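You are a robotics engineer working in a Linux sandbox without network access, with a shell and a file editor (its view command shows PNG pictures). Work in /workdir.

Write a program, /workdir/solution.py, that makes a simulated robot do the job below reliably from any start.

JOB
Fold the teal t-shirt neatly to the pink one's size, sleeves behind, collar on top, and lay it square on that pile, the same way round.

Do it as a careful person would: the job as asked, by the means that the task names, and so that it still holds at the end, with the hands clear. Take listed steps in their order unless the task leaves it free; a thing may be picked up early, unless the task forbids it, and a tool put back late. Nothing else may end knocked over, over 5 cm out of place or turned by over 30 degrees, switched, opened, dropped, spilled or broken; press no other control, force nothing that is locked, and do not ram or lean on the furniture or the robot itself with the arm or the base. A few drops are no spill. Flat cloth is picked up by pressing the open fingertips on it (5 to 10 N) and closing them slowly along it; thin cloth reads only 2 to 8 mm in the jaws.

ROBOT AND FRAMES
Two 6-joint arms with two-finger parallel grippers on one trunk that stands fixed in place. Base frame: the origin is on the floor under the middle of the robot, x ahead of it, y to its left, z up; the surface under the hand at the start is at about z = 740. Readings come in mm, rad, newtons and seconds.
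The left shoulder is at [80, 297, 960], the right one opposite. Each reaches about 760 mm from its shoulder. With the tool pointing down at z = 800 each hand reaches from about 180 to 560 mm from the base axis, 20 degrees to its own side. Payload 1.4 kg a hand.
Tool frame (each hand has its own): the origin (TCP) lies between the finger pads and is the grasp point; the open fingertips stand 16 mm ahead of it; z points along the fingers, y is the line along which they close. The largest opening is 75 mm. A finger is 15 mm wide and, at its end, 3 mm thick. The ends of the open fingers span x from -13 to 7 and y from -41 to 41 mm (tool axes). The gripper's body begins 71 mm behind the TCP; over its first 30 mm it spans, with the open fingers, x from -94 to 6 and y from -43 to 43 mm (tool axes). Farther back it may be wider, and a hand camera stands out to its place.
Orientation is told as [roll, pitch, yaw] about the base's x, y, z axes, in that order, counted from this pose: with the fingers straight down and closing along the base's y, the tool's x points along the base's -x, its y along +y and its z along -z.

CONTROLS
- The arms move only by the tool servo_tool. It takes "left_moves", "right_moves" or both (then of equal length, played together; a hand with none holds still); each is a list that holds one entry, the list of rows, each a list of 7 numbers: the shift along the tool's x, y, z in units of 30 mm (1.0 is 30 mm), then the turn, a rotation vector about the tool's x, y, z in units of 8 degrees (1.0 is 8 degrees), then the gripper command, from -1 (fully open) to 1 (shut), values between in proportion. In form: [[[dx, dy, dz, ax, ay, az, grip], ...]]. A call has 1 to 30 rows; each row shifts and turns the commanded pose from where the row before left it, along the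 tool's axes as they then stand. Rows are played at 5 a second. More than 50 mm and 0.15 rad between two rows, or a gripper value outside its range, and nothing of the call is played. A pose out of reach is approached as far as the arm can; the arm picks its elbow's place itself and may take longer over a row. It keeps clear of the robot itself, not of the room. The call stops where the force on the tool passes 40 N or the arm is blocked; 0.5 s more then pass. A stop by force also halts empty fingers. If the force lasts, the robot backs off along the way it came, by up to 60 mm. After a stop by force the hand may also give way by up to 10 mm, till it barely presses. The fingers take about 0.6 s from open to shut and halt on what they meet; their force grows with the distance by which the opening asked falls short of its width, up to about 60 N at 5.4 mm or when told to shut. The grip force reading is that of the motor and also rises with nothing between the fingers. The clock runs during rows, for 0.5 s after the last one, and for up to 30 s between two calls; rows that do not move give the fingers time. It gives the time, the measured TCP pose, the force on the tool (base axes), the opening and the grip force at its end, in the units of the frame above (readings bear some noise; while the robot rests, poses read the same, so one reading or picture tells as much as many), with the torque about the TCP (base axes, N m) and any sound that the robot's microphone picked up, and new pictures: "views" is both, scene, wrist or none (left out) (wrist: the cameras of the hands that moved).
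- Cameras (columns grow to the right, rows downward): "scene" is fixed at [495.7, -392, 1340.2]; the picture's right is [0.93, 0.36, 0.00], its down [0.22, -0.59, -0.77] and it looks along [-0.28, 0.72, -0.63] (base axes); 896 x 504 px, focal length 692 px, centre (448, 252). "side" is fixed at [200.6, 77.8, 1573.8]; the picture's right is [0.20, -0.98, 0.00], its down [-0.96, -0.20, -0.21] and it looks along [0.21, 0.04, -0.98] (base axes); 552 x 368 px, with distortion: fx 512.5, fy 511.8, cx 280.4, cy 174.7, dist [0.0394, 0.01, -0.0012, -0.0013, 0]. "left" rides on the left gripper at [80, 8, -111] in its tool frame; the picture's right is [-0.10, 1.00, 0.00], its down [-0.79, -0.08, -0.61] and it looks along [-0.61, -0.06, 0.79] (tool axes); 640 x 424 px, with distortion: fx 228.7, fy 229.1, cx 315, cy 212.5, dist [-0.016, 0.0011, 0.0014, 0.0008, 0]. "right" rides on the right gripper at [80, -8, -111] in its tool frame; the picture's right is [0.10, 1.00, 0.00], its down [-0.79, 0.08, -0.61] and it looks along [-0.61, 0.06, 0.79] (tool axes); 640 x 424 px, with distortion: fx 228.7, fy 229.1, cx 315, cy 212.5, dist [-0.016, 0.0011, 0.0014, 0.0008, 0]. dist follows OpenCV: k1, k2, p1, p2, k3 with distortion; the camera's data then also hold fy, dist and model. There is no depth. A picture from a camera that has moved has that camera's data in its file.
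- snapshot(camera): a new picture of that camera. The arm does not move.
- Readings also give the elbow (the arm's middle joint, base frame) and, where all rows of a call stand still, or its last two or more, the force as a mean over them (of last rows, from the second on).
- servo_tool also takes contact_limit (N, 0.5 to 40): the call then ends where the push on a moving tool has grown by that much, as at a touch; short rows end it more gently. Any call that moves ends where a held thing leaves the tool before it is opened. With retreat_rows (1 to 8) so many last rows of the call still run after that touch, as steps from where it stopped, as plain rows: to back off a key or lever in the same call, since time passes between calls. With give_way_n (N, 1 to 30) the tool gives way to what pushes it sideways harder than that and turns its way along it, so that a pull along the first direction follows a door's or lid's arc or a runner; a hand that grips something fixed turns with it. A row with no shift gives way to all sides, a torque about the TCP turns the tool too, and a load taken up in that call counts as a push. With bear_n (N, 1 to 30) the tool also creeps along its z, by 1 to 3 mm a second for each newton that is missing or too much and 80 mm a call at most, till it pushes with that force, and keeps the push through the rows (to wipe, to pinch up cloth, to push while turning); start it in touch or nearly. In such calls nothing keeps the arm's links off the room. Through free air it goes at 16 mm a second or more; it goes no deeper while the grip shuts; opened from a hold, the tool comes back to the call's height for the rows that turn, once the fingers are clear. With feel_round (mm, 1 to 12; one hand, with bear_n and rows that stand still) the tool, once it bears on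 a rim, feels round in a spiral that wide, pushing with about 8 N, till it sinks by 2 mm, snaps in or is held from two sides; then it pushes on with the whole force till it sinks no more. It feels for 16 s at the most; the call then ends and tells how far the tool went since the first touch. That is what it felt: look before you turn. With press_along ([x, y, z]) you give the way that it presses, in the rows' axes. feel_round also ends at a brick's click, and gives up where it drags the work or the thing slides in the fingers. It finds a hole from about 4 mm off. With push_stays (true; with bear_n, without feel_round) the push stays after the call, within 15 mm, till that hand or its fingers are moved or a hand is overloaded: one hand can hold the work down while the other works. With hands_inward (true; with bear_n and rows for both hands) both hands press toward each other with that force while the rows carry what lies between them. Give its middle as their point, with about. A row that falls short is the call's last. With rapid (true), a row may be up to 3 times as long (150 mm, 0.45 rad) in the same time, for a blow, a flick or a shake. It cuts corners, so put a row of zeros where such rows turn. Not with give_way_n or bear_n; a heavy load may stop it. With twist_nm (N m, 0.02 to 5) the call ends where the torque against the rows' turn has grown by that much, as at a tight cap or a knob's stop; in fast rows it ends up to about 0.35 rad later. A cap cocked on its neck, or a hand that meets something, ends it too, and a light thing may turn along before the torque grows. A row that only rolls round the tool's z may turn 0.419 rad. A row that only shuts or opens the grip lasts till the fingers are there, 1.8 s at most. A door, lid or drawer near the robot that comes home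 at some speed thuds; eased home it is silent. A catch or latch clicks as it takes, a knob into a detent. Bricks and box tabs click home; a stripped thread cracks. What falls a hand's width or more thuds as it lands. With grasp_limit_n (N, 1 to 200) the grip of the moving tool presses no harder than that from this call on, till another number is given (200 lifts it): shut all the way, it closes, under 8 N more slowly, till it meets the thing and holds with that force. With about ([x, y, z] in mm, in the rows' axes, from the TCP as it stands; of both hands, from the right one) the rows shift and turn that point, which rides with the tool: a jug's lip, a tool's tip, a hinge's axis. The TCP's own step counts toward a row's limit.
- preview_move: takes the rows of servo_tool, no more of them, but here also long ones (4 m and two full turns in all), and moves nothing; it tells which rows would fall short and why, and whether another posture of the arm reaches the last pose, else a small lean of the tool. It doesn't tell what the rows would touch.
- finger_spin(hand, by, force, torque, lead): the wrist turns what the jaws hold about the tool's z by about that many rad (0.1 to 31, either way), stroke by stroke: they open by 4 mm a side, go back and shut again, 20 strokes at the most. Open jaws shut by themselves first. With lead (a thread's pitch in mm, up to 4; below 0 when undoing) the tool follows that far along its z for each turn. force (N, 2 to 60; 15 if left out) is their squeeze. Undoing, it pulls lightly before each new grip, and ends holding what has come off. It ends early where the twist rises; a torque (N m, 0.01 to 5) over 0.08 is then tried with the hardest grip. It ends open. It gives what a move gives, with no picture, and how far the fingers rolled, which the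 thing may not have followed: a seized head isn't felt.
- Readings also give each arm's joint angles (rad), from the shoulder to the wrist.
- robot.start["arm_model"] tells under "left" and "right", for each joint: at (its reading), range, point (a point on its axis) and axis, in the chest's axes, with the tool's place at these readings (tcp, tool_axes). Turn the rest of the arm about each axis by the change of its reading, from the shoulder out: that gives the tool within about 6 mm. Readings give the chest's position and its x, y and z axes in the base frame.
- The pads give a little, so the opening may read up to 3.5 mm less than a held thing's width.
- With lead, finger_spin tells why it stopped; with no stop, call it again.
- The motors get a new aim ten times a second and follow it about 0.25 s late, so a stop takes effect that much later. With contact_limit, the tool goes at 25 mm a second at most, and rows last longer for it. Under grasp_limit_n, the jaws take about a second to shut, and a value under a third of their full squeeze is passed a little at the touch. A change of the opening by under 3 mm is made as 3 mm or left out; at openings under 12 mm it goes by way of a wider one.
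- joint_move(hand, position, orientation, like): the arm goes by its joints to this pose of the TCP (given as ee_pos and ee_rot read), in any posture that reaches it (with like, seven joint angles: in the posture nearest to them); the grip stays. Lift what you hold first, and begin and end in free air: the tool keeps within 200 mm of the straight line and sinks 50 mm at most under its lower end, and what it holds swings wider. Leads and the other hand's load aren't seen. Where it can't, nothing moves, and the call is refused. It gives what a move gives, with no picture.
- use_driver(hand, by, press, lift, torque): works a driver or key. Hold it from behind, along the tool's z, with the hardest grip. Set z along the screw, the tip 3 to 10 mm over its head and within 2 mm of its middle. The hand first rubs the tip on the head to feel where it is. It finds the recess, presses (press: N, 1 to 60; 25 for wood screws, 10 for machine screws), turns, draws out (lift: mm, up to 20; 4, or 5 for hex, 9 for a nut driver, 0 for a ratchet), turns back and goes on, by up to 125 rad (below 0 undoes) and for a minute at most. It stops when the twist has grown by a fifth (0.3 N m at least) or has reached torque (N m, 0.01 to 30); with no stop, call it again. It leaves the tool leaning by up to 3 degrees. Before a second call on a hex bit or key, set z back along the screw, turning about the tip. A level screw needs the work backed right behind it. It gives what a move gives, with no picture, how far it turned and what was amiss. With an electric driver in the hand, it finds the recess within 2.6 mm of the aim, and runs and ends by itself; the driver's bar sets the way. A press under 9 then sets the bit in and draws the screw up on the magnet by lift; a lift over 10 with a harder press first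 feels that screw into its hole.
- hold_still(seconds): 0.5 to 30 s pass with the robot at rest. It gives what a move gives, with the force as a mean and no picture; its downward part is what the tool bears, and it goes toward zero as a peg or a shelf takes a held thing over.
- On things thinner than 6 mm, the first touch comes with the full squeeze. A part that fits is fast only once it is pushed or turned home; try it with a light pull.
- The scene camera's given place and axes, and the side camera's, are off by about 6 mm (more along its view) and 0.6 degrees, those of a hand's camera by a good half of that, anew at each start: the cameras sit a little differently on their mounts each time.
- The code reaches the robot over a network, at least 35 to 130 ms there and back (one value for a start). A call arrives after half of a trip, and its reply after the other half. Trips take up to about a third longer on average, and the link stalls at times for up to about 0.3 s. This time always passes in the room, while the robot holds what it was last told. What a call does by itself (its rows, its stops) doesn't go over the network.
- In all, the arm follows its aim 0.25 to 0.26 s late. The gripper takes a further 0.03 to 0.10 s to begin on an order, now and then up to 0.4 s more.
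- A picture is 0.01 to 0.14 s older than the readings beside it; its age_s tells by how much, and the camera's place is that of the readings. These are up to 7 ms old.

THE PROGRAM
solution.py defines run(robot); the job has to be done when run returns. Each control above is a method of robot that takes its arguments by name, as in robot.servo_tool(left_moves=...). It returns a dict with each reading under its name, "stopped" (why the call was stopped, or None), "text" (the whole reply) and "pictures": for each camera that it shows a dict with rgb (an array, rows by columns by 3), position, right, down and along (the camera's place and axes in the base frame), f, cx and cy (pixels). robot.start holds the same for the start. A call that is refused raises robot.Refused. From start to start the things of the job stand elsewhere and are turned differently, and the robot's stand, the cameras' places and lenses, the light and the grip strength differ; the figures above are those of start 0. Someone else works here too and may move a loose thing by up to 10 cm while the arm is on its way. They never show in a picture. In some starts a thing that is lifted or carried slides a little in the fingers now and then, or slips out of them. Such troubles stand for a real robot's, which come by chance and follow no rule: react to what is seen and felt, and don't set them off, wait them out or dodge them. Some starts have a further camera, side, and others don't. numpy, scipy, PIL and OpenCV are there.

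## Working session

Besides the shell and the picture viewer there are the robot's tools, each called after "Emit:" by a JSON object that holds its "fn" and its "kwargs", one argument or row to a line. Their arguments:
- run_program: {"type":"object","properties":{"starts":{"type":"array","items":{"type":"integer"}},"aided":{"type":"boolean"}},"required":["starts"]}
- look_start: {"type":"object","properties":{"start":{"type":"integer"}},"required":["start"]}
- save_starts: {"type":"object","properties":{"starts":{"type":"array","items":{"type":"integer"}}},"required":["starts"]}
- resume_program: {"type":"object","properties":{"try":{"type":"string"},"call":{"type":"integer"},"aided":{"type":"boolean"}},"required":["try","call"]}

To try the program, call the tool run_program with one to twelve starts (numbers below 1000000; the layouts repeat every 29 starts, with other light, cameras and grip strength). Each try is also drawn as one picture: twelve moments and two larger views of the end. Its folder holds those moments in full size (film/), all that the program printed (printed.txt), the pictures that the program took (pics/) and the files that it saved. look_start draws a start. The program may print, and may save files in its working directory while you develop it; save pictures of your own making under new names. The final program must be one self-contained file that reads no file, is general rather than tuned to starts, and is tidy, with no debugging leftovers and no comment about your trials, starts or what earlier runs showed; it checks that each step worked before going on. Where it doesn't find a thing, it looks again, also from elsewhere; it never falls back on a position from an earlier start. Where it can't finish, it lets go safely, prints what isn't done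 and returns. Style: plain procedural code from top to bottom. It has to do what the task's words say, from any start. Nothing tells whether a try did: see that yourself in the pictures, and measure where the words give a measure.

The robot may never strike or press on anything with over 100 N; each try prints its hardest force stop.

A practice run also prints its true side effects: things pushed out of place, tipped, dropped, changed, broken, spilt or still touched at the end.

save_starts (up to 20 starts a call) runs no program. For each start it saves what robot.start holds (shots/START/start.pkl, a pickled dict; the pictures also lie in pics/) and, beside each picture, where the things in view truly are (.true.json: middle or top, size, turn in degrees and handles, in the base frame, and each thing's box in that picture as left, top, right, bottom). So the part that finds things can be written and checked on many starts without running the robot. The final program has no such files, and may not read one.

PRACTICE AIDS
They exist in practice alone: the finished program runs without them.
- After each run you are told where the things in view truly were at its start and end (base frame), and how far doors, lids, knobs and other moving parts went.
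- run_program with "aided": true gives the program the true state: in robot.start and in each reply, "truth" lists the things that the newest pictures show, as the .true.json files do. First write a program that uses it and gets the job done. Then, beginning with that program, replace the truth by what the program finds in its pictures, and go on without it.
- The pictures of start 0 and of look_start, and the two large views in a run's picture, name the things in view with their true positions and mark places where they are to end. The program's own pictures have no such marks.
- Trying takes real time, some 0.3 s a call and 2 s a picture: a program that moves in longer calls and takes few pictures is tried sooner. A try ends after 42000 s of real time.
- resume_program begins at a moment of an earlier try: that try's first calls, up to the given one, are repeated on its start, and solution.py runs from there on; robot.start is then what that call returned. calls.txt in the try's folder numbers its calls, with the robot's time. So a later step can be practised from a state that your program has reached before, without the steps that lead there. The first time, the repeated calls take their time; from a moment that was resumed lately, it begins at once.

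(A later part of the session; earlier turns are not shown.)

```bash
cd /workdir; cat src/d_see*; cat dev/tv.py dev/var.py dev/x_dev.py dev/mk.sh
```

```text
# ---------------------------------------------------------------- seeing

def place(frame, points):
    """Points given in a frame on the table, in the base frame."""
    cos, sin = heading(frame[2])
    return np.asarray(points, float)[..., :2] @ [[cos, sin], [-sin, cos]] + frame[:2]


def moved(frame, u, v, turn=0):
    """The frame that lies at (u, v) in this one."""
    return np.r_[place(frame, (u, v)), frame[2] + turn]


def within(frame, points):
    """Points given in the base frame, in a frame on the table."""
    cos, sin = heading(frame[2])
    return (np.asarray(points, float)[..., :2] - frame[:2]) @ [[cos, -sin], [sin, cos]]


def along_outline(corners, z):
    """Points 1 mm apart round a polygon, at the height z."""
    ring = np.vstack([corners, corners[:1]])
    way = np.r_[0, np.cumsum(np.linalg.norm(np.diff(ring, axis=0), axis=1))]
    at = np.arange(0, way[-1])
    return np.c_[np.interp(at, way, ring[:, 0]), np.interp(at, way, ring[:, 1]), np.full(len(at), z)]


OUTLINE = along_outline(SHIRT, CLOTH)
CREASE = np.array([(0, v, CLOTH + 2) for v in range(-150, 151)])
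COLLAR = OUTLINE[OUTLINE[:, 0] > LENGTH - 9] + [-LENGTH, 0, 4]


def tints(rgb):
    """Red and blue against green, as logarithms, so that shade does not change them."""
    shade = np.log(cv2.GaussianBlur(rgb.astype(np.float32), (0, 0), 1.0) + 6)
    return shade[..., [0, 2]] - shade[..., [1]]


def colour_cast(picture):
    """How far a camera's colours are off, as the teal shirt shows it."""
    tint = tints(picture['rgb']).reshape(-1, 2)
    teal = tint[tint[:, 0] < -0.38]
    return np.median(teal, axis=0) - TEAL if len(teal) > 2000 else np.zeros(2)


def to_pixels(view, points):
    seen = (points - view['position']) @ view['axes'].T
    return seen[:, :2] / np.maximum(seen[:, 2:], 1.0) * np.diag(view['lens'])[:2] + view['lens'][:2, 2]


def to_level(view, pixels, z):
    rays = np.c_[pixels, np.ones(len(pixels))] @ np.linalg.inv(view['lens']).T @ view['axes']
    return view['position'] + rays * (z - view['position'][2]) / np.minimum(rays[:, 2:], -1e-3)


def read_picture(picture, cast):
    """A picture without its lens distortion, sorted into colours."""
    lens = np.array([[picture['f'], 0, picture['cx']], [0, picture.get('fy', picture['f']), picture['cy']], [0, 0, 1]])
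    rgb = cv2.undistort(picture['rgb'], lens, np.array(picture.get('dist', np.zeros(5)), float))
    red, blue = np.moveaxis(tints(rgb) - cast, -1, 0)
    sure = (red < -0.38) & (abs(blue) < 0.15)
    teal = (red < -0.2) & grown(sure, 3)
    position = np.array(picture['position'], float)
    return dict(lens=lens, position=position, pivot=position, free=np.ones_like(teal), teal=teal, shade=np.log(cv2.GaussianBlur(rgb[..., 1], (0, 0), 1.0) + 6.0),
                axes=np.array([picture['right'], picture['down'], picture['along']], float),
                wood=(red > 0.04) & (red < 0.42) & (blue < -0.16),
                pink=(red + blue > 0.12) & (blue > -0.1) & (red < 0.6) & (rgb[..., 0] > 70))


def gripper_mask(view, tip, axes, opening):
    """The part of a hand camera's picture that its gripper may hide."""
    ends = [(x, y * (opening / 2 + 7), 4) for x in (-17, 11) for y in (-1, 1)]
    body = [(x, y * 54, z) for x in (-96, 10) for y in (-1, 1) for z in (-75, -117)]
    hull = cv2.convexHull(to_pixels(view, tip + np.array(ends + body) @ axes.T).astype(np.int32))
    return cv2.fillConvexPoly(np.zeros(view['teal'].shape, np.uint8), hull, 1) > 0


def grown(mask, pixels):
    return cv2.dilate(mask.astype(np.uint8), np.ones((2 * pixels + 1, 2 * pixels + 1))) > 0


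def displaced(view, turn, shift):
    """The view with its camera turned about the pivot and shifted."""
    pivot = view['pivot'] + shift
    return dict(view, axes=view['axes'] @ turn.T, pivot=pivot, position=pivot + turn @ (view['position'] - view['pivot']))


def leaned(view, lean):
    """The view with its camera turned about the x and y axes by lean[:2], and raised by lean[2]."""
    return displaced(view, Rot.from_rotvec([*lean[:2], 0], degrees=True).as_matrix(), [0, 0, lean[2]])


def rim_of(inside, outside):
    """Pixels on the rim of the patches of inside where outside borders them, and the rim's normals there."""
    soft = cv2.GaussianBlur(inside.astype(np.float32), (0, 0), 1.5)
    rims = cv2.findContours((soft > 0.5).astype(np.uint8), cv2.RETR_LIST, cv2.CHAIN_APPROX_NONE)[0]
    pixels = np.vstack([np.zeros((0, 2), int)] + [rim[:, 0] for rim in rims if len(rim) > 30])
    pixels = pixels[np.pad(grown(outside, 4)[3:-3, 3:-3], 3)[pixels[:, 1], pixels[:, 0]]]
    slope = np.dstack(np.gradient(soft)[::-1])[pixels[:, 1], pixels[:, 0]]
    normals = -slope / (np.linalg.norm(slope, axis=1, keepdims=True) + 1e-6)
    return pixels + 0.5 * normals, normals


def from_above(view, picture, z, step, frame=(0, 0, 0), box=TABLE_TOP):
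    """A box of the frame on the level z, as seen from above: cell (i, j) lies at step * (i, j) from the box's corner."""
    cells = np.moveaxis(np.mgrid[box[0]:box[1]:step, box[2]:box[3]:step], 0, -1)
    points = np.c_[place(frame, cells).reshape(-1, 2), np.full(cells.size // 2, z)]
    pixels = to_pixels(view, points).reshape(cells.shape).astype(np.float32)
    return cv2.remap(picture.astype(np.float32), pixels, None, cv2.INTER_LINEAR)


def largest_patch(top):
    """Points 2 mm apart that fill the hull of the largest patch in a picture of the table top from above."""
    top = cv2.morphologyEx((top > 0.5).astype(np.uint8), cv2.MORPH_OPEN, np.ones((3, 3)))
    rims = cv2.findContours(top, cv2.RETR_EXTERNAL, cv2.CHAIN_APPROX_SIMPLE)[0]
    patch = np.zeros_like(top)
    if rims:
        cv2.fillPoly(patch, [cv2.convexHull(max(rims, key=cv2.contourArea))], 1)
    return 2.0 * np.argwhere(patch) + TABLE_TOP[::2]


def pink_patch(view):
    return largest_patch(from_above(view, view['pink'], PILE_RIM, 2))


def measure(patch, near):
    """The frame in the middle of a four-sided patch, headed about along near; its length, and its widths along it."""
    edge = cv2.minAreaRect(patch.astype(np.float32))[2]
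    frame = np.r_[patch.mean(0), near + (edge - near + 45) % 90 - 45]
    for _ in range(3):
        u, v = within(frame, patch).T
        bands = np.linspace(u.min() + 45, u.max() - 45, 9)
        sides = np.array([(v[abs(u - band) < 3].min(), v[abs(u - band) < 3].max()) for band in bands])
        slope, offset = np.polyfit(bands, sides.mean(1), 1)
        frame = np.r_[place(frame, [(u.min() + u.max()) / 2, offset]), frame[2] + np.degrees(slope)]
    return frame, np.ptp(u), np.ptp(sides, axis=1)


def flat_rim(view):
    return rim_of(view['teal'], view['wood'])


def pile_rim(view):
    return rim_of(view['pink'], ~grown(view['teal'] | ~view['free'], 9))


def model_of(view, rim, frame, z):
    """A rim as points in the frame, to find the same thing again from elsewhere."""
    points = within(frame, to_level(view, rim[0], z))
    return np.c_[points, np.full(len(points), z)]


def match(view, rim, model, frame, doubt=1.0):
    """Lays the model's points on the rim. The camera may lean a little, the more the greater the doubt about it.

    Returns the model's frame, the lean, and the share of the model in view that has met the rim.
    """
    pixels, normals = rim
    if len(pixels) < 60:
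        return np.array(frame), np.zeros(3), 0.0

    def drawn(guess, points):
        return to_pixels(leaned(view, guess[3:]), np.c_[place(guess, points), points[:, 2]])

    def misses(guess, points, weight):
        return np.r_[weight * ((drawn(guess, points) - pixels) * normals).sum(1), (guess - start) / leeway]

    guess = start = np.r_[frame, 0, 0, 0].astype(float)
    leeway = np.r_[10, 10, 3, doubt * np.array([0.05, 0.05, 0.3])]
    for reach in (25, 25, 18, 12, 8, 8, 5, 3, 2, 2):
        gaps, nearest = cKDTree(drawn(guess, model)).query(pixels)
        guess = least_squares(misses, guess, args=(model[nearest], 1 / (1 + (gaps / reach) ** 2)), max_nfev=4).x
    spots = drawn(guess, model)
    inside = spots[(spots > 0).all(1) & (spots < np.array(view['free'].shape[::-1]) - 1).all(1)]
    inside = inside[view['free'][inside[:, 1].astype(int), inside[:, 0].astype(int)]]
    return guess[:3], guess[3:], (cKDTree(pixels).query(inside)[0] < 3).sum() / max(len(inside), 150)


def search_shirt(view, doubt):
    """The best match of the flat shirt's outline anywhere in view."""
    top = from_above(view, view['teal'] * 1.0 - view['wood'], CLOTH, 5)
    rim, fits = flat_rim(view), []
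    for angle in range(-40, 41, 10):
        frame = np.r_[-300 * heading(angle), angle]
        shape = cv2.fillPoly(np.zeros((141, 141), np.uint8), [(place(frame, SHIRT)[:, ::-1] / 5 + 70).round().astype(np.int32)], 1)
        score = cv2.filter2D(top, -1, (2.0 * shape - grown(shape, 8)).astype(np.float32), borderType=cv2.BORDER_CONSTANT)
        frame[:2] += 5.0 * np.array(np.unravel_index(score.argmax(), score.shape)) + TABLE_TOP[::2]
        fits.append(match(view, rim, OUTLINE, frame, doubt))
    return max(fits, key=lambda fit: fit[2])


def chest_of(view, frame, z, margin=0):
    """What is not teal on the chest of a shirt that lies in this frame, seen from above."""
    return from_above(view, view['free'] & ~view['teal'], z, 2, frame, CHEST + margin * np.array([-1, 1, -1, 1]))


def search_print(rig, view, frame, z):
    """The shirt's frame, as the print on its chest tells it, looked for about the given one; and how alike the print is."""
    known, middle, fits = np.sort(rig['chests'], axis=0)[-2], CHEST[:2].mean(), []
    for angle in frame[2] + np.arange(-20, 21):
        turned = np.r_[place(frame, (middle, 0)) - middle * heading(angle), angle]
        score = cv2.matchTemplate(chest_of(view, turned, z, 130), known, cv2.TM_CCOEFF_NORMED)
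        fits.append((np.r_[place(turned, 2 * np.array(np.unravel_index(score.argmax(), score.shape)) - 130), angle], score.max()))
    return max(fits, key=lambda fit: fit[1])


def furrow(view, frame):
    """How dark a line of shade runs across the near right quarter of the folded shirt, as a pleat there casts it."""
    teal, shade = (from_above(view, view[layer], PACKET, 1, frame, (-145, 0, -120, -30)) for layer in ('teal', 'shade'))
    dips = cv2.morphologyEx(cv2.blur(shade * (teal > 0.99), (9, 1)), cv2.MORPH_BLACKHAT, np.ones((25, 1)))
    return np.percentile((dips * ~grown(teal < 0.99, 5))[20:125, 10:80].max(0), 65)


def stirred(before, after):
    """Whether the shirt has moved between two pictures of a fixed camera."""
    changed = before['teal'] & after['wood'] | before['wood'] & after['teal']
    return (~grown(~changed, 4)).sum() > 150
"""python3 dev/tv.py BATCH [name] [cam]: rectified views of a batch -> /tmp/a.png"""
import sys; sys.path.insert(0,'/workdir/dev')
from multi import *
exec(open('/workdir/dev/x_state.py').read())
name=sys.argv[2] if len(sys.argv)>2 else 'end'; cam=sys.argv[3] if len(sys.argv)>3 else 'right'; size=470; out=[]
for d in sorted(glob.glob(f'/workdir/runs/{sys.argv[1]}_start*'),key=lambda d:int(d.split('start')[-1])):
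    p=sorted(glob.glob(f'{d}/m_*_{name}_{cam}.png'))
    if not p: continue
    f=np.array(STATE[int(d.split('start')[-1])]['frame'])
    im=crop(p[0],f,size,(-170,170,-170,170),795); k=size/340; cv2.rectangle(im,(int(63*k),int(49*k)),(int(277*k),int(291*k)),(255,255,255),1)
    cv2.putText(im,d.split('/')[-1]+' '+name,(3,13),0,0.5,(0,255,255),1); out.append(im)
grid(out,4,'/tmp/a.png')
VAR = {s: dict(DU=-25) for s in (35, 28, 13, 67, 44, 43)}


# ---- dev logging (not part of the final program)
import os, time, traceback, sys, pickle
np.set_printoptions(precision=1, suppress=True, linewidth=200)
LOG = open('log.txt', 'w'); T0 = time.time(); N = [0]; RIG = []; PAT = 0
def log(*a): LOG.write(' '.join(str(x) for x in a) + '\n'); LOG.flush()
def start_number(): return int(os.environ.get('DRY') or os.getcwd().split('start')[-1])
def stage():
    names = [f.name for f in traceback.extract_stack()]; names = names[names.index("run") + 2:] if 'run' in names else names
    return '/'.join(n for n in dict.fromkeys(names) if n not in ('stage', 'play', 'glide', 'match', 'run', 'look', 'logged', '<dictcomp>', '<listcomp>', 'servo_tool', 'do_job'))[:30]
_play, _match, _look, _run, _measure, _stirred = play, match, look, run, measure, stirred
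def true_teal(r):
    for t in r.get('truth', []):
        if 'teal' in t['name']: log('   TRUE', np.array(t['own_corners']).astype(int).tolist(), t['neck'], t['top_z'], 'wall %.0f' % (time.time() - T0))
def play(rig, rows, **kw):
    RIG[:] = [rig]
    st = stage(); extra = (st in SHOW) and 'bear_n' not in kw
    _play(rig, rows, **kw, **({'views': 'both'} if extra else {})); r = rig['now']; N[0] += 1
    for h in rows:
        log('%3d %-26s t=%.1f %s' % (N[0], st, r['clock'], h[0]), fingertips(rig, h), np.degrees(r[h + '_ee_rot']).round(), 'F', np.array(r[h + '_ft_force']).round(), 'w', r[h + '_grip_width'], r[h + '_grasp_force'], r['stopped'] or '')
    for l in r['text'].split('\n'):
        if 'reach' in l or 'sound' in l or 'left the' in l: log('   !!', l[:200])
    if extra: true_teal(r)
SHOW = ('lay_on_pile',)
def look(rig, camera):
    N[0] += 1; v = _look(rig, camera)
    if not os.environ.get('DRY'): pickle.dump({k: v[k] for k in ('lens', 'position', 'pivot', 'axes')}, open('view_%03d_%s.pkl' % (N[0], camera), 'wb'))
    return v
def match(view, rim, model, frame, *a):
    r = _match(view, rim, model, frame, *a)
    if 'search' in [f.name[:6] for f in traceback.extract_stack()] or 'learn' in stage(): return r
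    log('    match', stage(), 'frame', r[0], 'moved', r[0] - frame, 'lean', r[1], 'met %.2f' % r[2], len(rim[0])); return r
def stirred(a, b):
    log('    stirred', [int((~grown(~(a['teal'] & b['wood'] | a['wood'] & b['teal']), k)).sum()) for k in (0, 2, 4)]); return _stirred(a, b)
def measure(patch, near):
    r = _measure(patch, near); log('    measure', stage(), r[0], 'len %.0f' % r[1], r[2].round()); return r
def logged(f):
    def logged(*a):
        r = f(*a); log('  =', f.__name__, {k: v for k, v in r.items() if k != 'model'} if isinstance(r, dict) else r, a[0]['errors'] if f.__name__ == 'calibrate' else ''); return r
    return logged
calibrate, find_pile, search_shirt, search_print, find_halved, follow_pile, take_side = (logged(f) for f in (calibrate, find_pile, search_shirt, search_print, find_halved, follow_pile, take_side))
_pinch = pinch
def pinch(rig, grips, *a):
    log('  grips', {h: np.array(g) for h, g in grips.items()}); return _pinch(rig, grips, *a)
def run(robot):
    v = VAR.get(start_number(), {}); globals().update(v); log('VAR', v)
    _run(robot)
K = [0]
def shoot(rig, name, cams=(RIGHT,)):
    for cam in cams:
        if cam not in rig['cast']: continue
        r = rig['robot'].snapshot(camera=cam); p = dict(r['pictures'][cam]); K[0] += 1
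        if cam in HANDS:
            tip, axes = read_pose(rig, cam); sh, turn = misreading(rig, cam, tip, axes)
            v = displaced(dict(position=np.array(p['position']) + axes @ rig['errors'][cam][9:], pivot=tip, axes=np.array([p['right'], p['down'], p['along']])), turn, sh)
            p.update(position=v['position'], right=v['axes'][0], down=v['axes'][1], along=v['axes'][2]); p['free'] = ~gripper_mask(dict(v, lens=np.array([[p['f'], 0, p['cx']], [0, p['f'], p['cy']], [0, 0, 1]]), teal=p['rgb'][..., 0]), tip + sh, turn @ axes, 22); true_teal(r)
        cv2.imwrite('m_%02d_%s_%s.png' % (K[0], name, cam), p['rgb'][..., ::-1]); pickle.dump({k: v for k, v in p.items() if k != 'rgb'}, open('m_%02d_%s_%s.pkl' % (K[0], name, cam), 'wb'))
def at(f, u, v, z, yaw, tilt=0, roll=0): return {RIGHT: aim_at(place(f, (u, v)), PILE_TOP + z, f[2] + yaw, tilt, roll)}
def top(rig, f, name):
    glide(rig, [at(f, -10, -60, 215, 80)]); shoot(rig, name, (RIGHT, 'scene'))
def scan(rig, f, name):
    keep = rig['opening'][RIGHT]; rig['opening'][RIGHT] = 22
    for u, v in ((-30, -50), (20, -50), (20, 10), (-30, 10), (-30, 70), (20, 70)):
        glide(rig, [at(f, u, v, 130, 80)]); shoot(rig, 'n' + name)
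    top(rig, f, name); rig['opening'][RIGHT] = keep
_faults, _look_down = faults, look_down
furrow = (lambda f: lambda *a: (lambda r: (log('  = furrow %.2f' % r), r)[1])(f(*a)))(furrow)
def look_down(rig, frame, v):
    r = _look_down(rig, frame, v)
    return r
def faults(rig, pile):
    r = _faults(rig, pile)
    if not os.environ.get('DRY') and SCAN: scan(rig, pile['frame'], 'end')
    return r
SCAN = 1
_lay_keys = lay_keys
def lay_keys(rig, frame, *a):
    r = _lay_keys(rig, frame, *a); log('  = widest_swing', within(frame, r[5][LEFT])[1].round(), [int(k[LEFT][4]) for k in r[:9]]); return r

_pat = pat
def pat(rig, frame, *a):
    if not os.environ.get('DRY'): _look_down(rig, frame, -25); shoot(rig, 'look', (RIGHT, 'scene'))
    _pat(rig, frame, *a)
SCAN = 0
def faults(rig, pile):
    r = _faults(rig, pile)
    if not os.environ.get('DRY'): scan(rig, pile['frame'], 'end') if SCAN else shoot(rig, 'end', (RIGHT, 'scene'))
    return r
cd /workdir; cat src/a_head.py src/b_kin.py src/c_move.py src/d_see.py src/e_job.py dev/x_dev.py dev/var.py > solution.py
```

```bash
cd /workdir; python3 dev/tv.py 031 look; for d in runs/031_start*; do echo $d; grep -h widest $d/log.txt | tail -1; grep TRUE $d/log.txt | tail -1; grep furrow $d/log.txt; done; ls runs/031_start1 runs/031_start1/film; cat runs/031_start1/printed.txt; cat /tmp/q.py
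```

```text
runs/031_start1
  = widest_swing -52.0 [-30, -30, -30, -30, -30, -20, -22, -6, 0]
   TRUE [[423, -284, 783], [416, -342, 783], [311, -276, 782], [355, -315, 785]] [421.0, -338.0, 786.0] 829.0 wall 4016
  = furrow 0.14
runs/031_start12
  = widest_swing -96.0 [-30, -30, -30, -30, -30, -24, -26, 0, 0]
   TRUE [[416, -198, 783], [388, -297, 783], [277, -245, 782], [347, -294, 782]] [395.0, -302.0, 796.0] 823.0 wall 4231
  = furrow 0.03
runs/031_start13
  = widest_swing -82.0 [-30, -30, -30, -28, -18, 10, 8, 0, 0]
   TRUE [[594, -196, 783], [567, -266, 783], [470, -234, 782], [523, -286, 794]] [599.0, -280.0, 784.0] 817.0 wall 4028
  = furrow 0.06
runs/031_start27
  = widest_swing -84.0 [-22, -26, -26, -24, -16, 10, 8, 0, 0]
   TRUE [[565, -268, 783], [528, -325, 783], [421, -305, 783], [495, -295, 786]] [574.0, -305.0, 797.0] 819.0 wall 4177
  = furrow 0.06
runs/031_start28
  = widest_swing -96.0 [-28, -28, -30, -30, -28, -6, -6, 0, 0]
   TRUE [[568, -183, 783], [545, -259, 783], [452, -217, 782], [483, -253, 786]] [547.0, -250.0, 789.0] 828.0 wall 4739
  = furrow 0.07
runs/031_start34
  = widest_swing -92.0 [-30, -30, -30, -30, -30, -10, -10, 0, 0]
   TRUE [[450, -270, 783], [436, -353, 783], [340, -275, 782], [360, -325, 786]] [439.0, -340.0, 789.0] 820.0 wall 4603
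  = furrow 0.05
runs/031_start35
  = widest_swing -96.0 [-30, -30, -30, -30, -30, -12, -12, 0, 0]
   TRUE [[469, -247, 783], [429, -317, 783], [334, -245, 782], [367, -312, 787]] [455.0, -323.0, 793.0] 827.0 wall 4051
  = furrow 0.08
runs/031_start38
  = widest_swing -96.0 [-18, -22, -26, -28, -24, -8, -10, 0, 0]
   TRUE [[485, -272, 783], [449, -328, 783], [354, -277, 782], [406, -322, 785]] [489.0, -322.0, 783.0] 822.0 wall 3821
  = furrow 0.04
runs/031_start43
  = widest_swing -96.0 [-30, -30, -30, -30, -30, -12, -12, 0, 0]
   TRUE [[461, -238, 783], [452, -308, 783], [343, -286, 782], [401, -281, 782]] [488.0, -283.0, 784.0] 819.0 wall 4302
  = furrow 0.08
runs/031_start44
  = widest_swing -96.0 [-30, -30, -30, -30, -30, -18, -20, 0, 0]
   TRUE [[472, -240, 783], [444, -308, 783], [321, -244, 782], [383, -292, 782]] [457.0, -308.0, 794.0] 824.0 wall 4499
  = furrow 0.07
runs/031_start56
  = widest_swing -78.0 [-20, -24, -26, -24, -14, 10, 8, 2, 0]
   TRUE [[574, -225, 783], [528, -280, 783], [431, -226, 782], [486, -297, 797]] [560.0, -323.0, 791.0] 819.0 wall 4298
  = furrow 0.03
runs/031_start67
  = widest_swing -96.0 [-24, -26, -28, -30, -26, -10, -12, 0, 0]
   TRUE [[475, -301, 783], [427, -286, 783], [369, -239, 782], [417, -310, 788]] [501.0, -321.0, 786.0] 820.0 wall 4408
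  = furrow 0.10
runs/031_start1:
calls.txt
film
film.png
log.txt
m_01_look_right.pkl
m_01_look_right.png
m_02_look_scene.pkl
m_02_look_scene.png
m_03_end_right.pkl
m_03_end_right.png
m_04_end_scene.pkl
m_04_end_scene.png
pics
printed.txt
solution.py
view_001_scene.pkl
view_003_left.pkl
view_004_right.pkl
view_007_left.pkl
view_009_left.pkl
view_011_left.pkl
view_013_left.pkl
view_015_left.pkl
view_017_left.pkl
view_020_right.pkl
view_022_right.pkl
view_024_right.pkl
view_026_right.pkl
view_028_right.pkl
view_030_scene.pkl
view_032_right.pkl
view_034_right.pkl
view_036_left.pkl
view_037_right.pkl
view_038_scene.pkl
view_040_scene.pkl
view_053_left.pkl
view_054_scene.pkl
view_056_scene.pkl
view_065_right.pkl
view_066_scene.pkl
view_068_scene.pkl
view_075_left.pkl
view_084_right.pkl
view_089_right.pkl
view_091_right.pkl

runs/031_start1/film:
00_0s.png
01_14s.png
02_37s.png
03_50s.png
04_59s.png
05_78s.png
06_93s.png
07_110s.png
08_119s.png
09_135s.png
10_149s.png
11_168s.png
Its far, left, near and right edges lie 6, 10, -7 and -10 mm beyond those of the pink shirt; its collar is -4 mm off the middle.
Done: the teal t-shirt lies folded on the pile.
import sys; sys.path.insert(0,'/workdir/dev')
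from off import *
ims=[]; cam=sys.argv[3]; ks=[int(k) for k in sys.argv[4].split(',')]
for s in sys.argv[2].split(','):
    b=sys.argv[1]
    if '_' in s: b,s=s.split('_')
    d=f'/workdir/runs/{b}_start{s}'; pics=sorted(glob.glob(d+'/pics/*.png')); n=lambda p:p.split('/')[-1][:3]
    tri=[p[:-9] for p in pics if p.endswith('_left.png') and sum(n(q)==n(p) for q in pics)>=3 and n(p)!='000']
    for k in ks:
        p=tri[k]+f'_{cam}.png'
        im=cv2.imread(p); im=(255*(im/max(np.percentile(im,90),1)*0.8).clip(0,1)**0.75).astype(np.uint8); im=cv2.resize(im,(475,int(475*im.shape[0]/im.shape[1])),interpolation=cv2.INTER_AREA); cv2.putText(im,b+' '+s+' '+n(p),(4,18),0,0.6,(0,255,255),2); ims.append(im)
tiles(ims,4,'/tmp/a.png')
```

View /tmp/a.png

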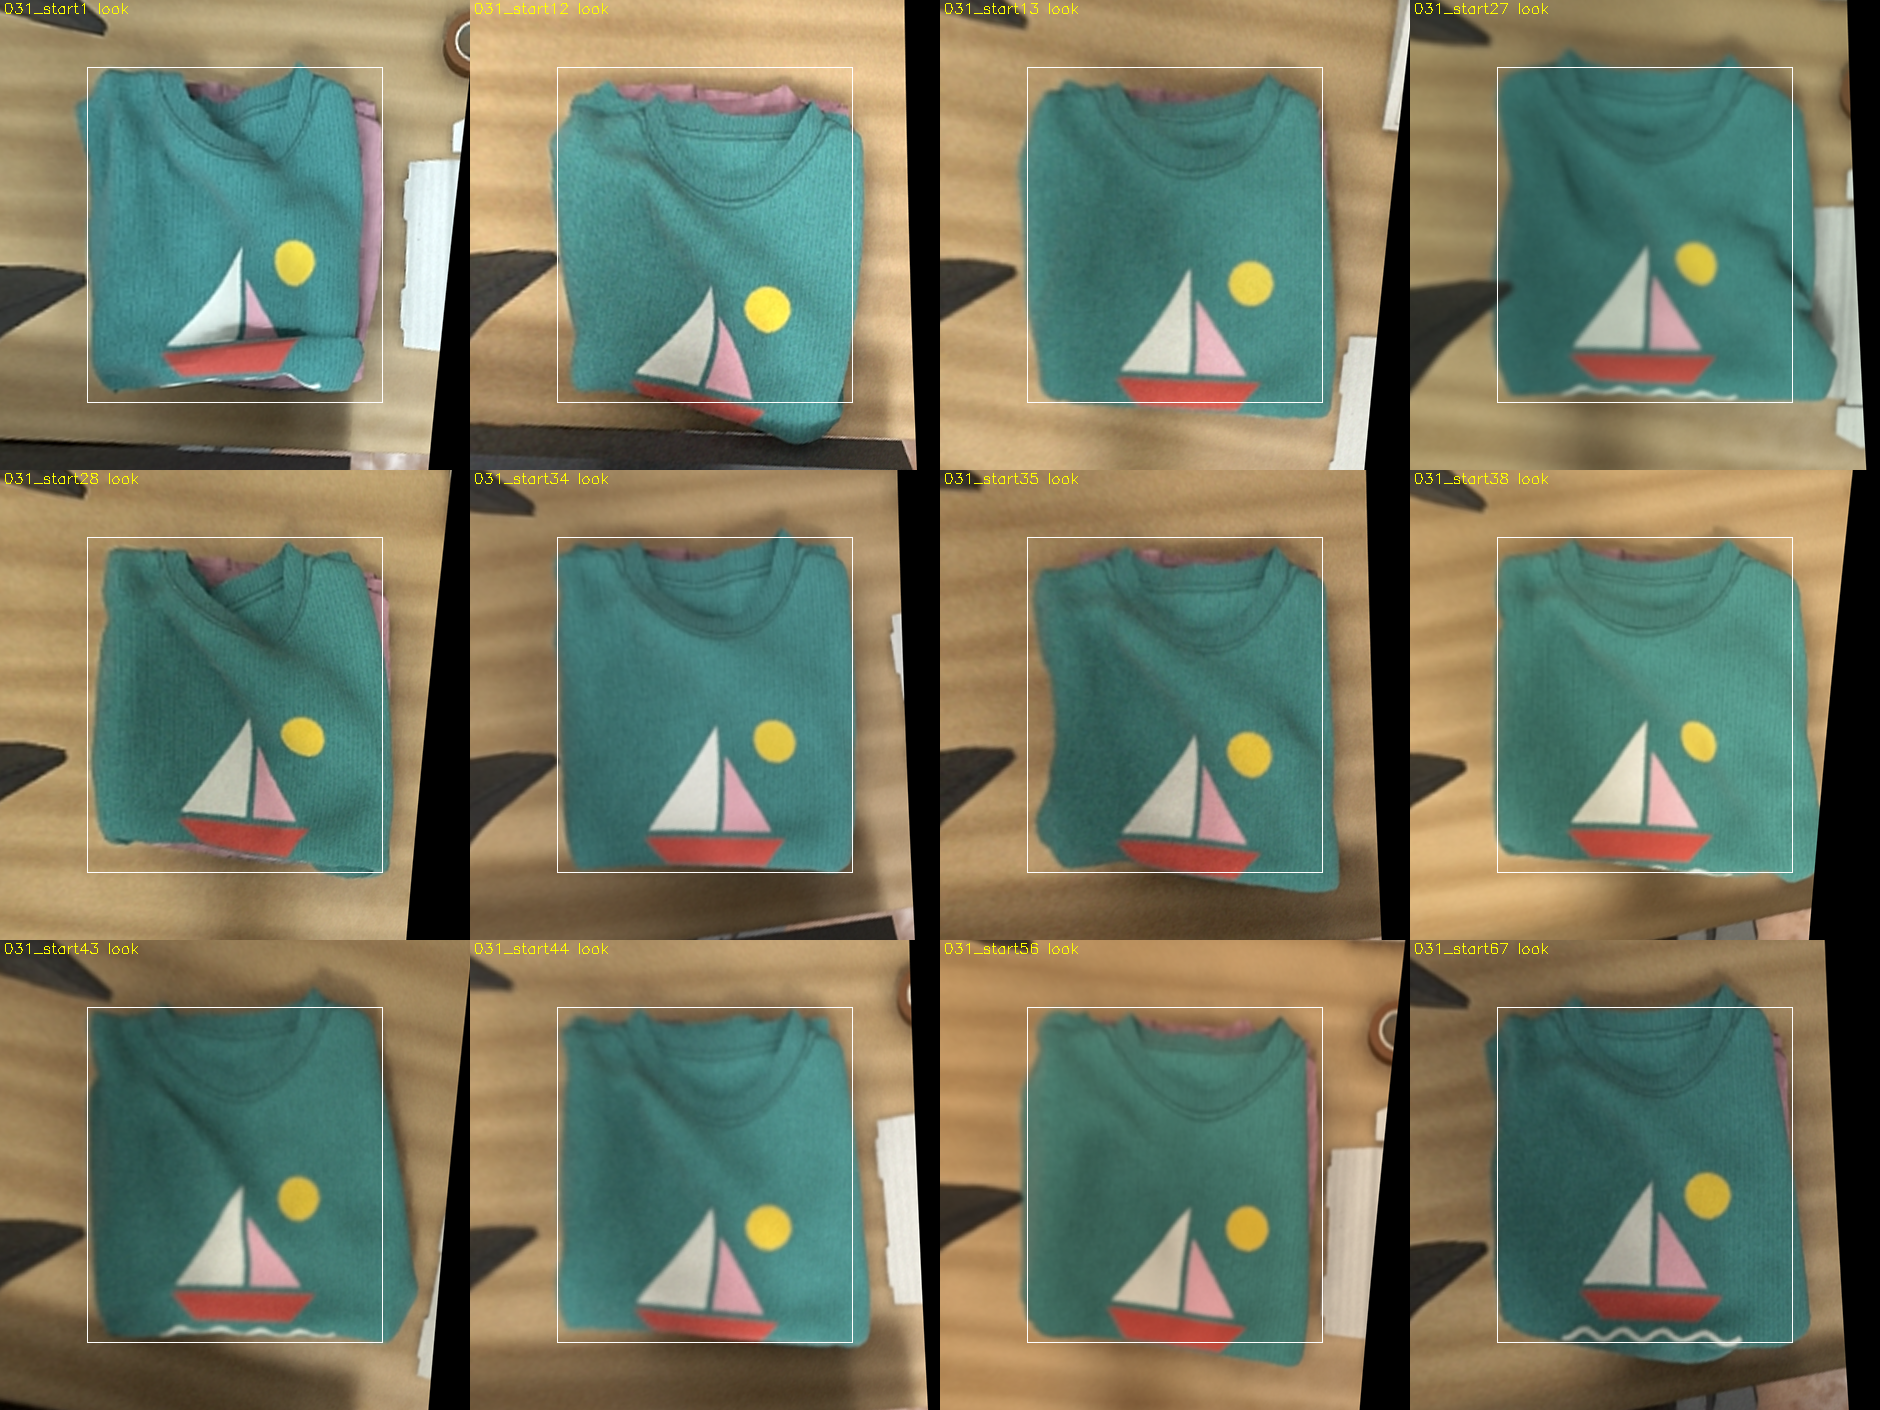

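```bash
cd /workdir; python3 /tmp/q.py 031 1,12,13,27,28,34,35,38,43,44,56,67 left -1; cat dev/multi.py dev/off.py dev/mkstate.py; cat dev/dryall.sh; grep -n "lay_on\|let_go" runs/031_start34/log.txt
```

```text
import sys; sys.path.insert(0,'/workdir/dev')
from fin import *
def mload(p):
    c=pickle.load(open(p[:-4]+'.pkl','rb')); c={k:(np.array(v) if isinstance(v,list) else v) for k,v in c.items()}; c['rgb']=cv2.imread(p)[...,::-1]; return c
def crop(p,f,size=190,box=(-170,60,-160,70),z=800):
    c=mload(p); a=np.radians(f[2]); U,V=np.meshgrid(np.linspace(box[1],box[0],size),np.linspace(box[3],box[2],size),indexing='ij')
    X=f[0]+U*np.cos(a)-V*np.sin(a); Y=f[1]+U*np.sin(a)+V*np.cos(a)
    uv=project(c,np.stack([X,Y,np.full_like(X,z)],-1)).astype(np.float32)
    im=np.ascontiguousarray(cv2.remap(np.ascontiguousarray(c['rgb']),uv[...,0],uv[...,1],cv2.INTER_CUBIC)[:,:,::-1]); return im
if __name__=='__main__':
    names=sys.argv[3]; rows=[]; what=sys.argv[4]
    for s in sys.argv[2].split(','):
        d=f'/workdir/runs/{sys.argv[1]}_start{s}'; f=frame_of(d); row=[]
        for n in names:
            cam='side' if s in ('9','26','8') else 'scene'
            if what=='end':
                p=glob.glob(f'{d}/m_?{n}_end_{cam}.png')[0]; im=crop(p,f)
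            else:
                p=glob.glob(f'{d}/m_?{n}_{what}_left.png')[0]; im=cv2.resize(cv2.imread(p)[40:400,280:640],(190,190),interpolation=cv2.INTER_AREA)
            g=im[...,1][(im[...,2].astype(int)*1.4<im[...,1])]; im=(im*(150/max(np.percentile(g,80),1) if len(g)>100 else 1)).clip(0,255).astype(np.uint8)
            cv2.putText(im,s+' '+p.split('m_')[-1][:2],(3,13),0,0.45,(0,255,255),1); row.append(im)
        rows.append(np.hstack(row))
    cv2.imwrite('/tmp/a.png',np.vstack(rows))
"""offline access to a run's views"""
import sys,glob,re,pickle,json,ast; sys.path.insert(0,'/workdir/dev')
import vis, numpy as np, cv2
ns={}
for f in ('a_head','b_kin','c_move','d_see','e_job'): exec(open(f'/workdir/src/{f}.py').read(),ns)
globals().update({k:v for k,v in ns.items() if k[:2]!='__'})
np.set_printoptions(precision=1,suppress=True,linewidth=220)
def runs(b): return sorted(glob.glob(f'/workdir/runs/{b}_start*'),key=lambda d:int(d.split('start')[-1]))
def solo(d,cam):
    pics=sorted(glob.glob(d+'/pics/*.png')); n=lambda p:p.split('/')[-1][:3]
    return [p for p in pics if p.endswith(cam+'.png') and sum(n(q)==n(p) for q in pics)==1]
def mask(view,cam):
    if cam not in HANDS: return
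    k=SIDE[cam]; C=np.array([[-0.10*k,1,0],[-0.79,-0.08*k,-0.61],[-0.61,-0.06*k,0.79]])
    view['free']=~gripper_mask(view,view['pivot'],view['axes'].T@C,22)
def get(path):
    d=path.split('/pics/')[0]; cam=path.split('_')[-1][:-4]
    c=vis.load(path); view=read_picture(c,colour_cast(vis.load(f'{d}/pics/000_{cam}.png')))
    k=solo(d,cam).index(path); v=pickle.load(open(sorted(glob.glob(f'{d}/view_*_{cam}.pkl'))[k],'rb'))
    view.update(v); mask(view,cam); view['rgb']=cv2.undistort(c['rgb'],view['lens'],np.array(c.get('dist',np.zeros(5)),float)); return view
def trues(d):
    T=[]
    for l in open(d+'/log.txt'):
        m=re.match(r'\s+TRUE (\[\[.*?\]\]) (\[.*?\]) ',l)
        if m: T.append(np.array(ast.literal_eval(m[1])+[ast.literal_eval(m[2])]))
    return T
def logged(d,word): return [np.array(re.search(r'\[(.*?)\]',l)[1].split(),float) for l in open(d+'/log.txt') if word in l]
def tiles(ims,n,out):
    ims=ims+[ims[0]*0]*(-len(ims)%n); cv2.imwrite(out,np.vstack([np.hstack(ims[i:i+n]) for i in range(0,len(ims),n)]))
"""python3 dev/mkstate.py BATCH -> dev/x_state.py: what the program knew in each try (for resumed practice runs)"""
import sys, re, glob, json, numpy as np, cv2
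ns={}; exec(''.join(open(f'/workdir/src/{f}.py').read() for f in ('a_head','b_kin','c_move','d_see')),ns)
S={}
for d in glob.glob(f'/workdir/runs/{sys.argv[1]}_start*'):
    t=open(d+'/log.txt').read(); arr=lambda s:[float(x) for x in s.split(',')]
    l=[l for l in t.split('\n') if '= calibrate' in l][-1]; e=re.findall(r"array\(\[(.*?)\]",l)
    l=[l for l in t.split('\n') if '= find_pile' in l][-1]; f=arr(re.search(r"array\(\[(.*?)\]",l).group(1)); size=[float(x) for x in re.findall(r"float64\((.*?)\)",l)]
    l=[l for l in t.split('\n') if '= follow_pile' in l]
    if l: f=[float(x) for x in l[-1].split('[')[1].split(']')[0].split()]
    cast={p.split('_')[-1][:-4]:ns['colour_cast'](dict(rgb=cv2.imread(p)[...,::-1].copy())).round(3).tolist() for p in glob.glob(d+'/pics/000_*.png')}
    S[int(d.split('start')[-1])]=dict(errors=dict(left=arr(e[0]),right=arr(e[1])),frame=f,size=size,cast=cast)
open('/workdir/dev/x_state.py','w').write('STATE = '+repr(S)+'\n')
for s in "$@"; do (mkdir -p /tmp/dry/d$s; cd /tmp/dry/d$s; python3 /workdir/dev/dry3.py $s 2>&1 | grep '<<<\|Not\|Error' | cut -c1-150; echo $s $(grep widest log.txt | tail -1)) > /tmp/dry/o$s.txt & 
while [ $(jobs -r | wc -l) -ge 8 ]; do sleep 1; done; done; wait; for s in "$@"; do cat /tmp/dry/o$s.txt; done
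52: 52 halve/let_go/set_fingers   t=90.9 l [308.4 146.  757.7] [  2.  -7. -85.] F [-0.  1. -1.] w 22.3 0.0 
53: 52 halve/let_go/set_fingers   t=90.9 r [ 309.4 -168.7  757.4] [-0. -6. 73.] F [ 1. -0.  1.] w 22.1 0.2 
54: 53 halve/let_go/shift         t=92.5 l [290.2 149.5 822.7] [  0.  -6. -85.] F [-1.  1. -3.] w 22.3 0.0 
55: 53 halve/let_go/shift         t=92.5 r [ 291.7 -170.8  823.9] [ 2. -4. 73.] F [ 1. -1. -2.] w 22.1 0.0 
84: 76 lay_on_pile                t=128.9 l [ 279.5  -26.5 1176. ] [-79.  -1. -22.] F [-0.  1. -2.] w 4.6 41.9 
85: 76 lay_on_pile                t=128.9 r [ 460.5  -36.3 1174.1] [ 16. -48.  10.] F [-5. -3. -6.] w 5.0 58.3 
87:    match lay_on_pile/follow_pile frame [ 330.8 -341.    -9.1] moved [ -0.8 -11.2  -0.2] lean [ 0.1 -0.  -0.2] met 0.94 279
88:    match lay_on_pile/follow_pile frame [ 330.7 -341.7   -9.1] moved [ 9.9 57.3 -0.3] lean [ 0.1  0.  -0.1] met 0.94 279
89:    match lay_on_pile/follow_pile frame [ 335.4 -322.1  -12.8] moved [ -6.9 -61.4  -4. ] lean [ 0.  -0.  -0.1] met 0.57 279
90:    match lay_on_pile/follow_pile frame [ 284.7 -333.9    5.4] moved [ 22.4 -14.8  14.2] lean [-0.  0.  0.] met 0.25 279
91:    match lay_on_pile/follow_pile frame [ 255.8 -331.1  -10. ] moved [ 4.2 57.1 -1.2] lean [-0.   0.   0.1] met 0.25 279
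92:    match lay_on_pile/follow_pile frame [ 274.8 -334.1    2.9] moved [  1.7 -84.2  11.8] lean [ 0.  0. -0.] met 0.24 279
93:    match lay_on_pile/follow_pile frame [ 331.  -341.1   -9. ] moved [-69.8  -0.5  -0.1] lean [ 0.1 -0.  -0.2] met 0.94 279
94:    match lay_on_pile/follow_pile frame [ 330.8 -341.7   -9. ] moved [-59.1  68.   -0.2] lean [ 0.1 -0.  -0.1] met 0.94 279
95:    match lay_on_pile/follow_pile frame [ 342.8 -300.4  -17.3] moved [-68.6 -29.   -8.5] lean [ 0. -0. -0.] met 0.48 279
98: 78 lay_on_pile                t=131.8 l [ 241.9 -177.7 1186.6] [-84.  -3. -39.] F [ 7. -3.  3.] w 4.6 41.6 
99: 78 lay_on_pile                t=131.8 r [ 424.5 -206.5 1176.9] [ 22. -49.   1.] F [-3.  2. -6.] w 5.0 58.3 
101: 79 lay_on_pile                t=136.1 l [ 210.4 -405.9  993.3] [-91.  -6. -19.] F [-0.  4.  0.] w 4.6 41.3 
102: 79 lay_on_pile                t=136.1 r [ 398.1 -429.2  989. ] [  8. -56.   5.] F [-1. -1.  1.] w 5.0 57.8 
104: 80 lay_on_pile                t=139.9 l [ 238.  -235.3  804.7] [-42.   0. -28.] F [ 3. -3.  1.] w 4.4 39.5 
105: 80 lay_on_pile                t=139.9 r [ 419.9 -260.1  801. ] [ 11. -11.  17.] F [-1.  0. -0.] w 5.0 57.8 
107: 81 lay_on_pile/let_go/set_fingers t=145.8 l [ 235.2 -231.4  801.9] [-41.   1. -28.] F [0. 1. 0.] w 22.5 0.0 
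108: 81 lay_on_pile/let_go/set_fingers t=145.8 r [ 424.3 -260.4  800.9] [ 10. -11.  17.] F [-0. -0. -1.] w 22.1 0.1 
109: 82 lay_on_pile/let_go/shift   t=147.5 l [ 231.3 -206.2  862.8] [-39.   5. -27.] F [ 5. -6. -0.] w 22.5 0.0 
110: 82 lay_on_pile/let_go/shift   t=147.5 r [ 433.1 -240.4  866.4] [ 10. -13.  17.] F [ 2. -0. -1.] w 22.1 0.1 
```

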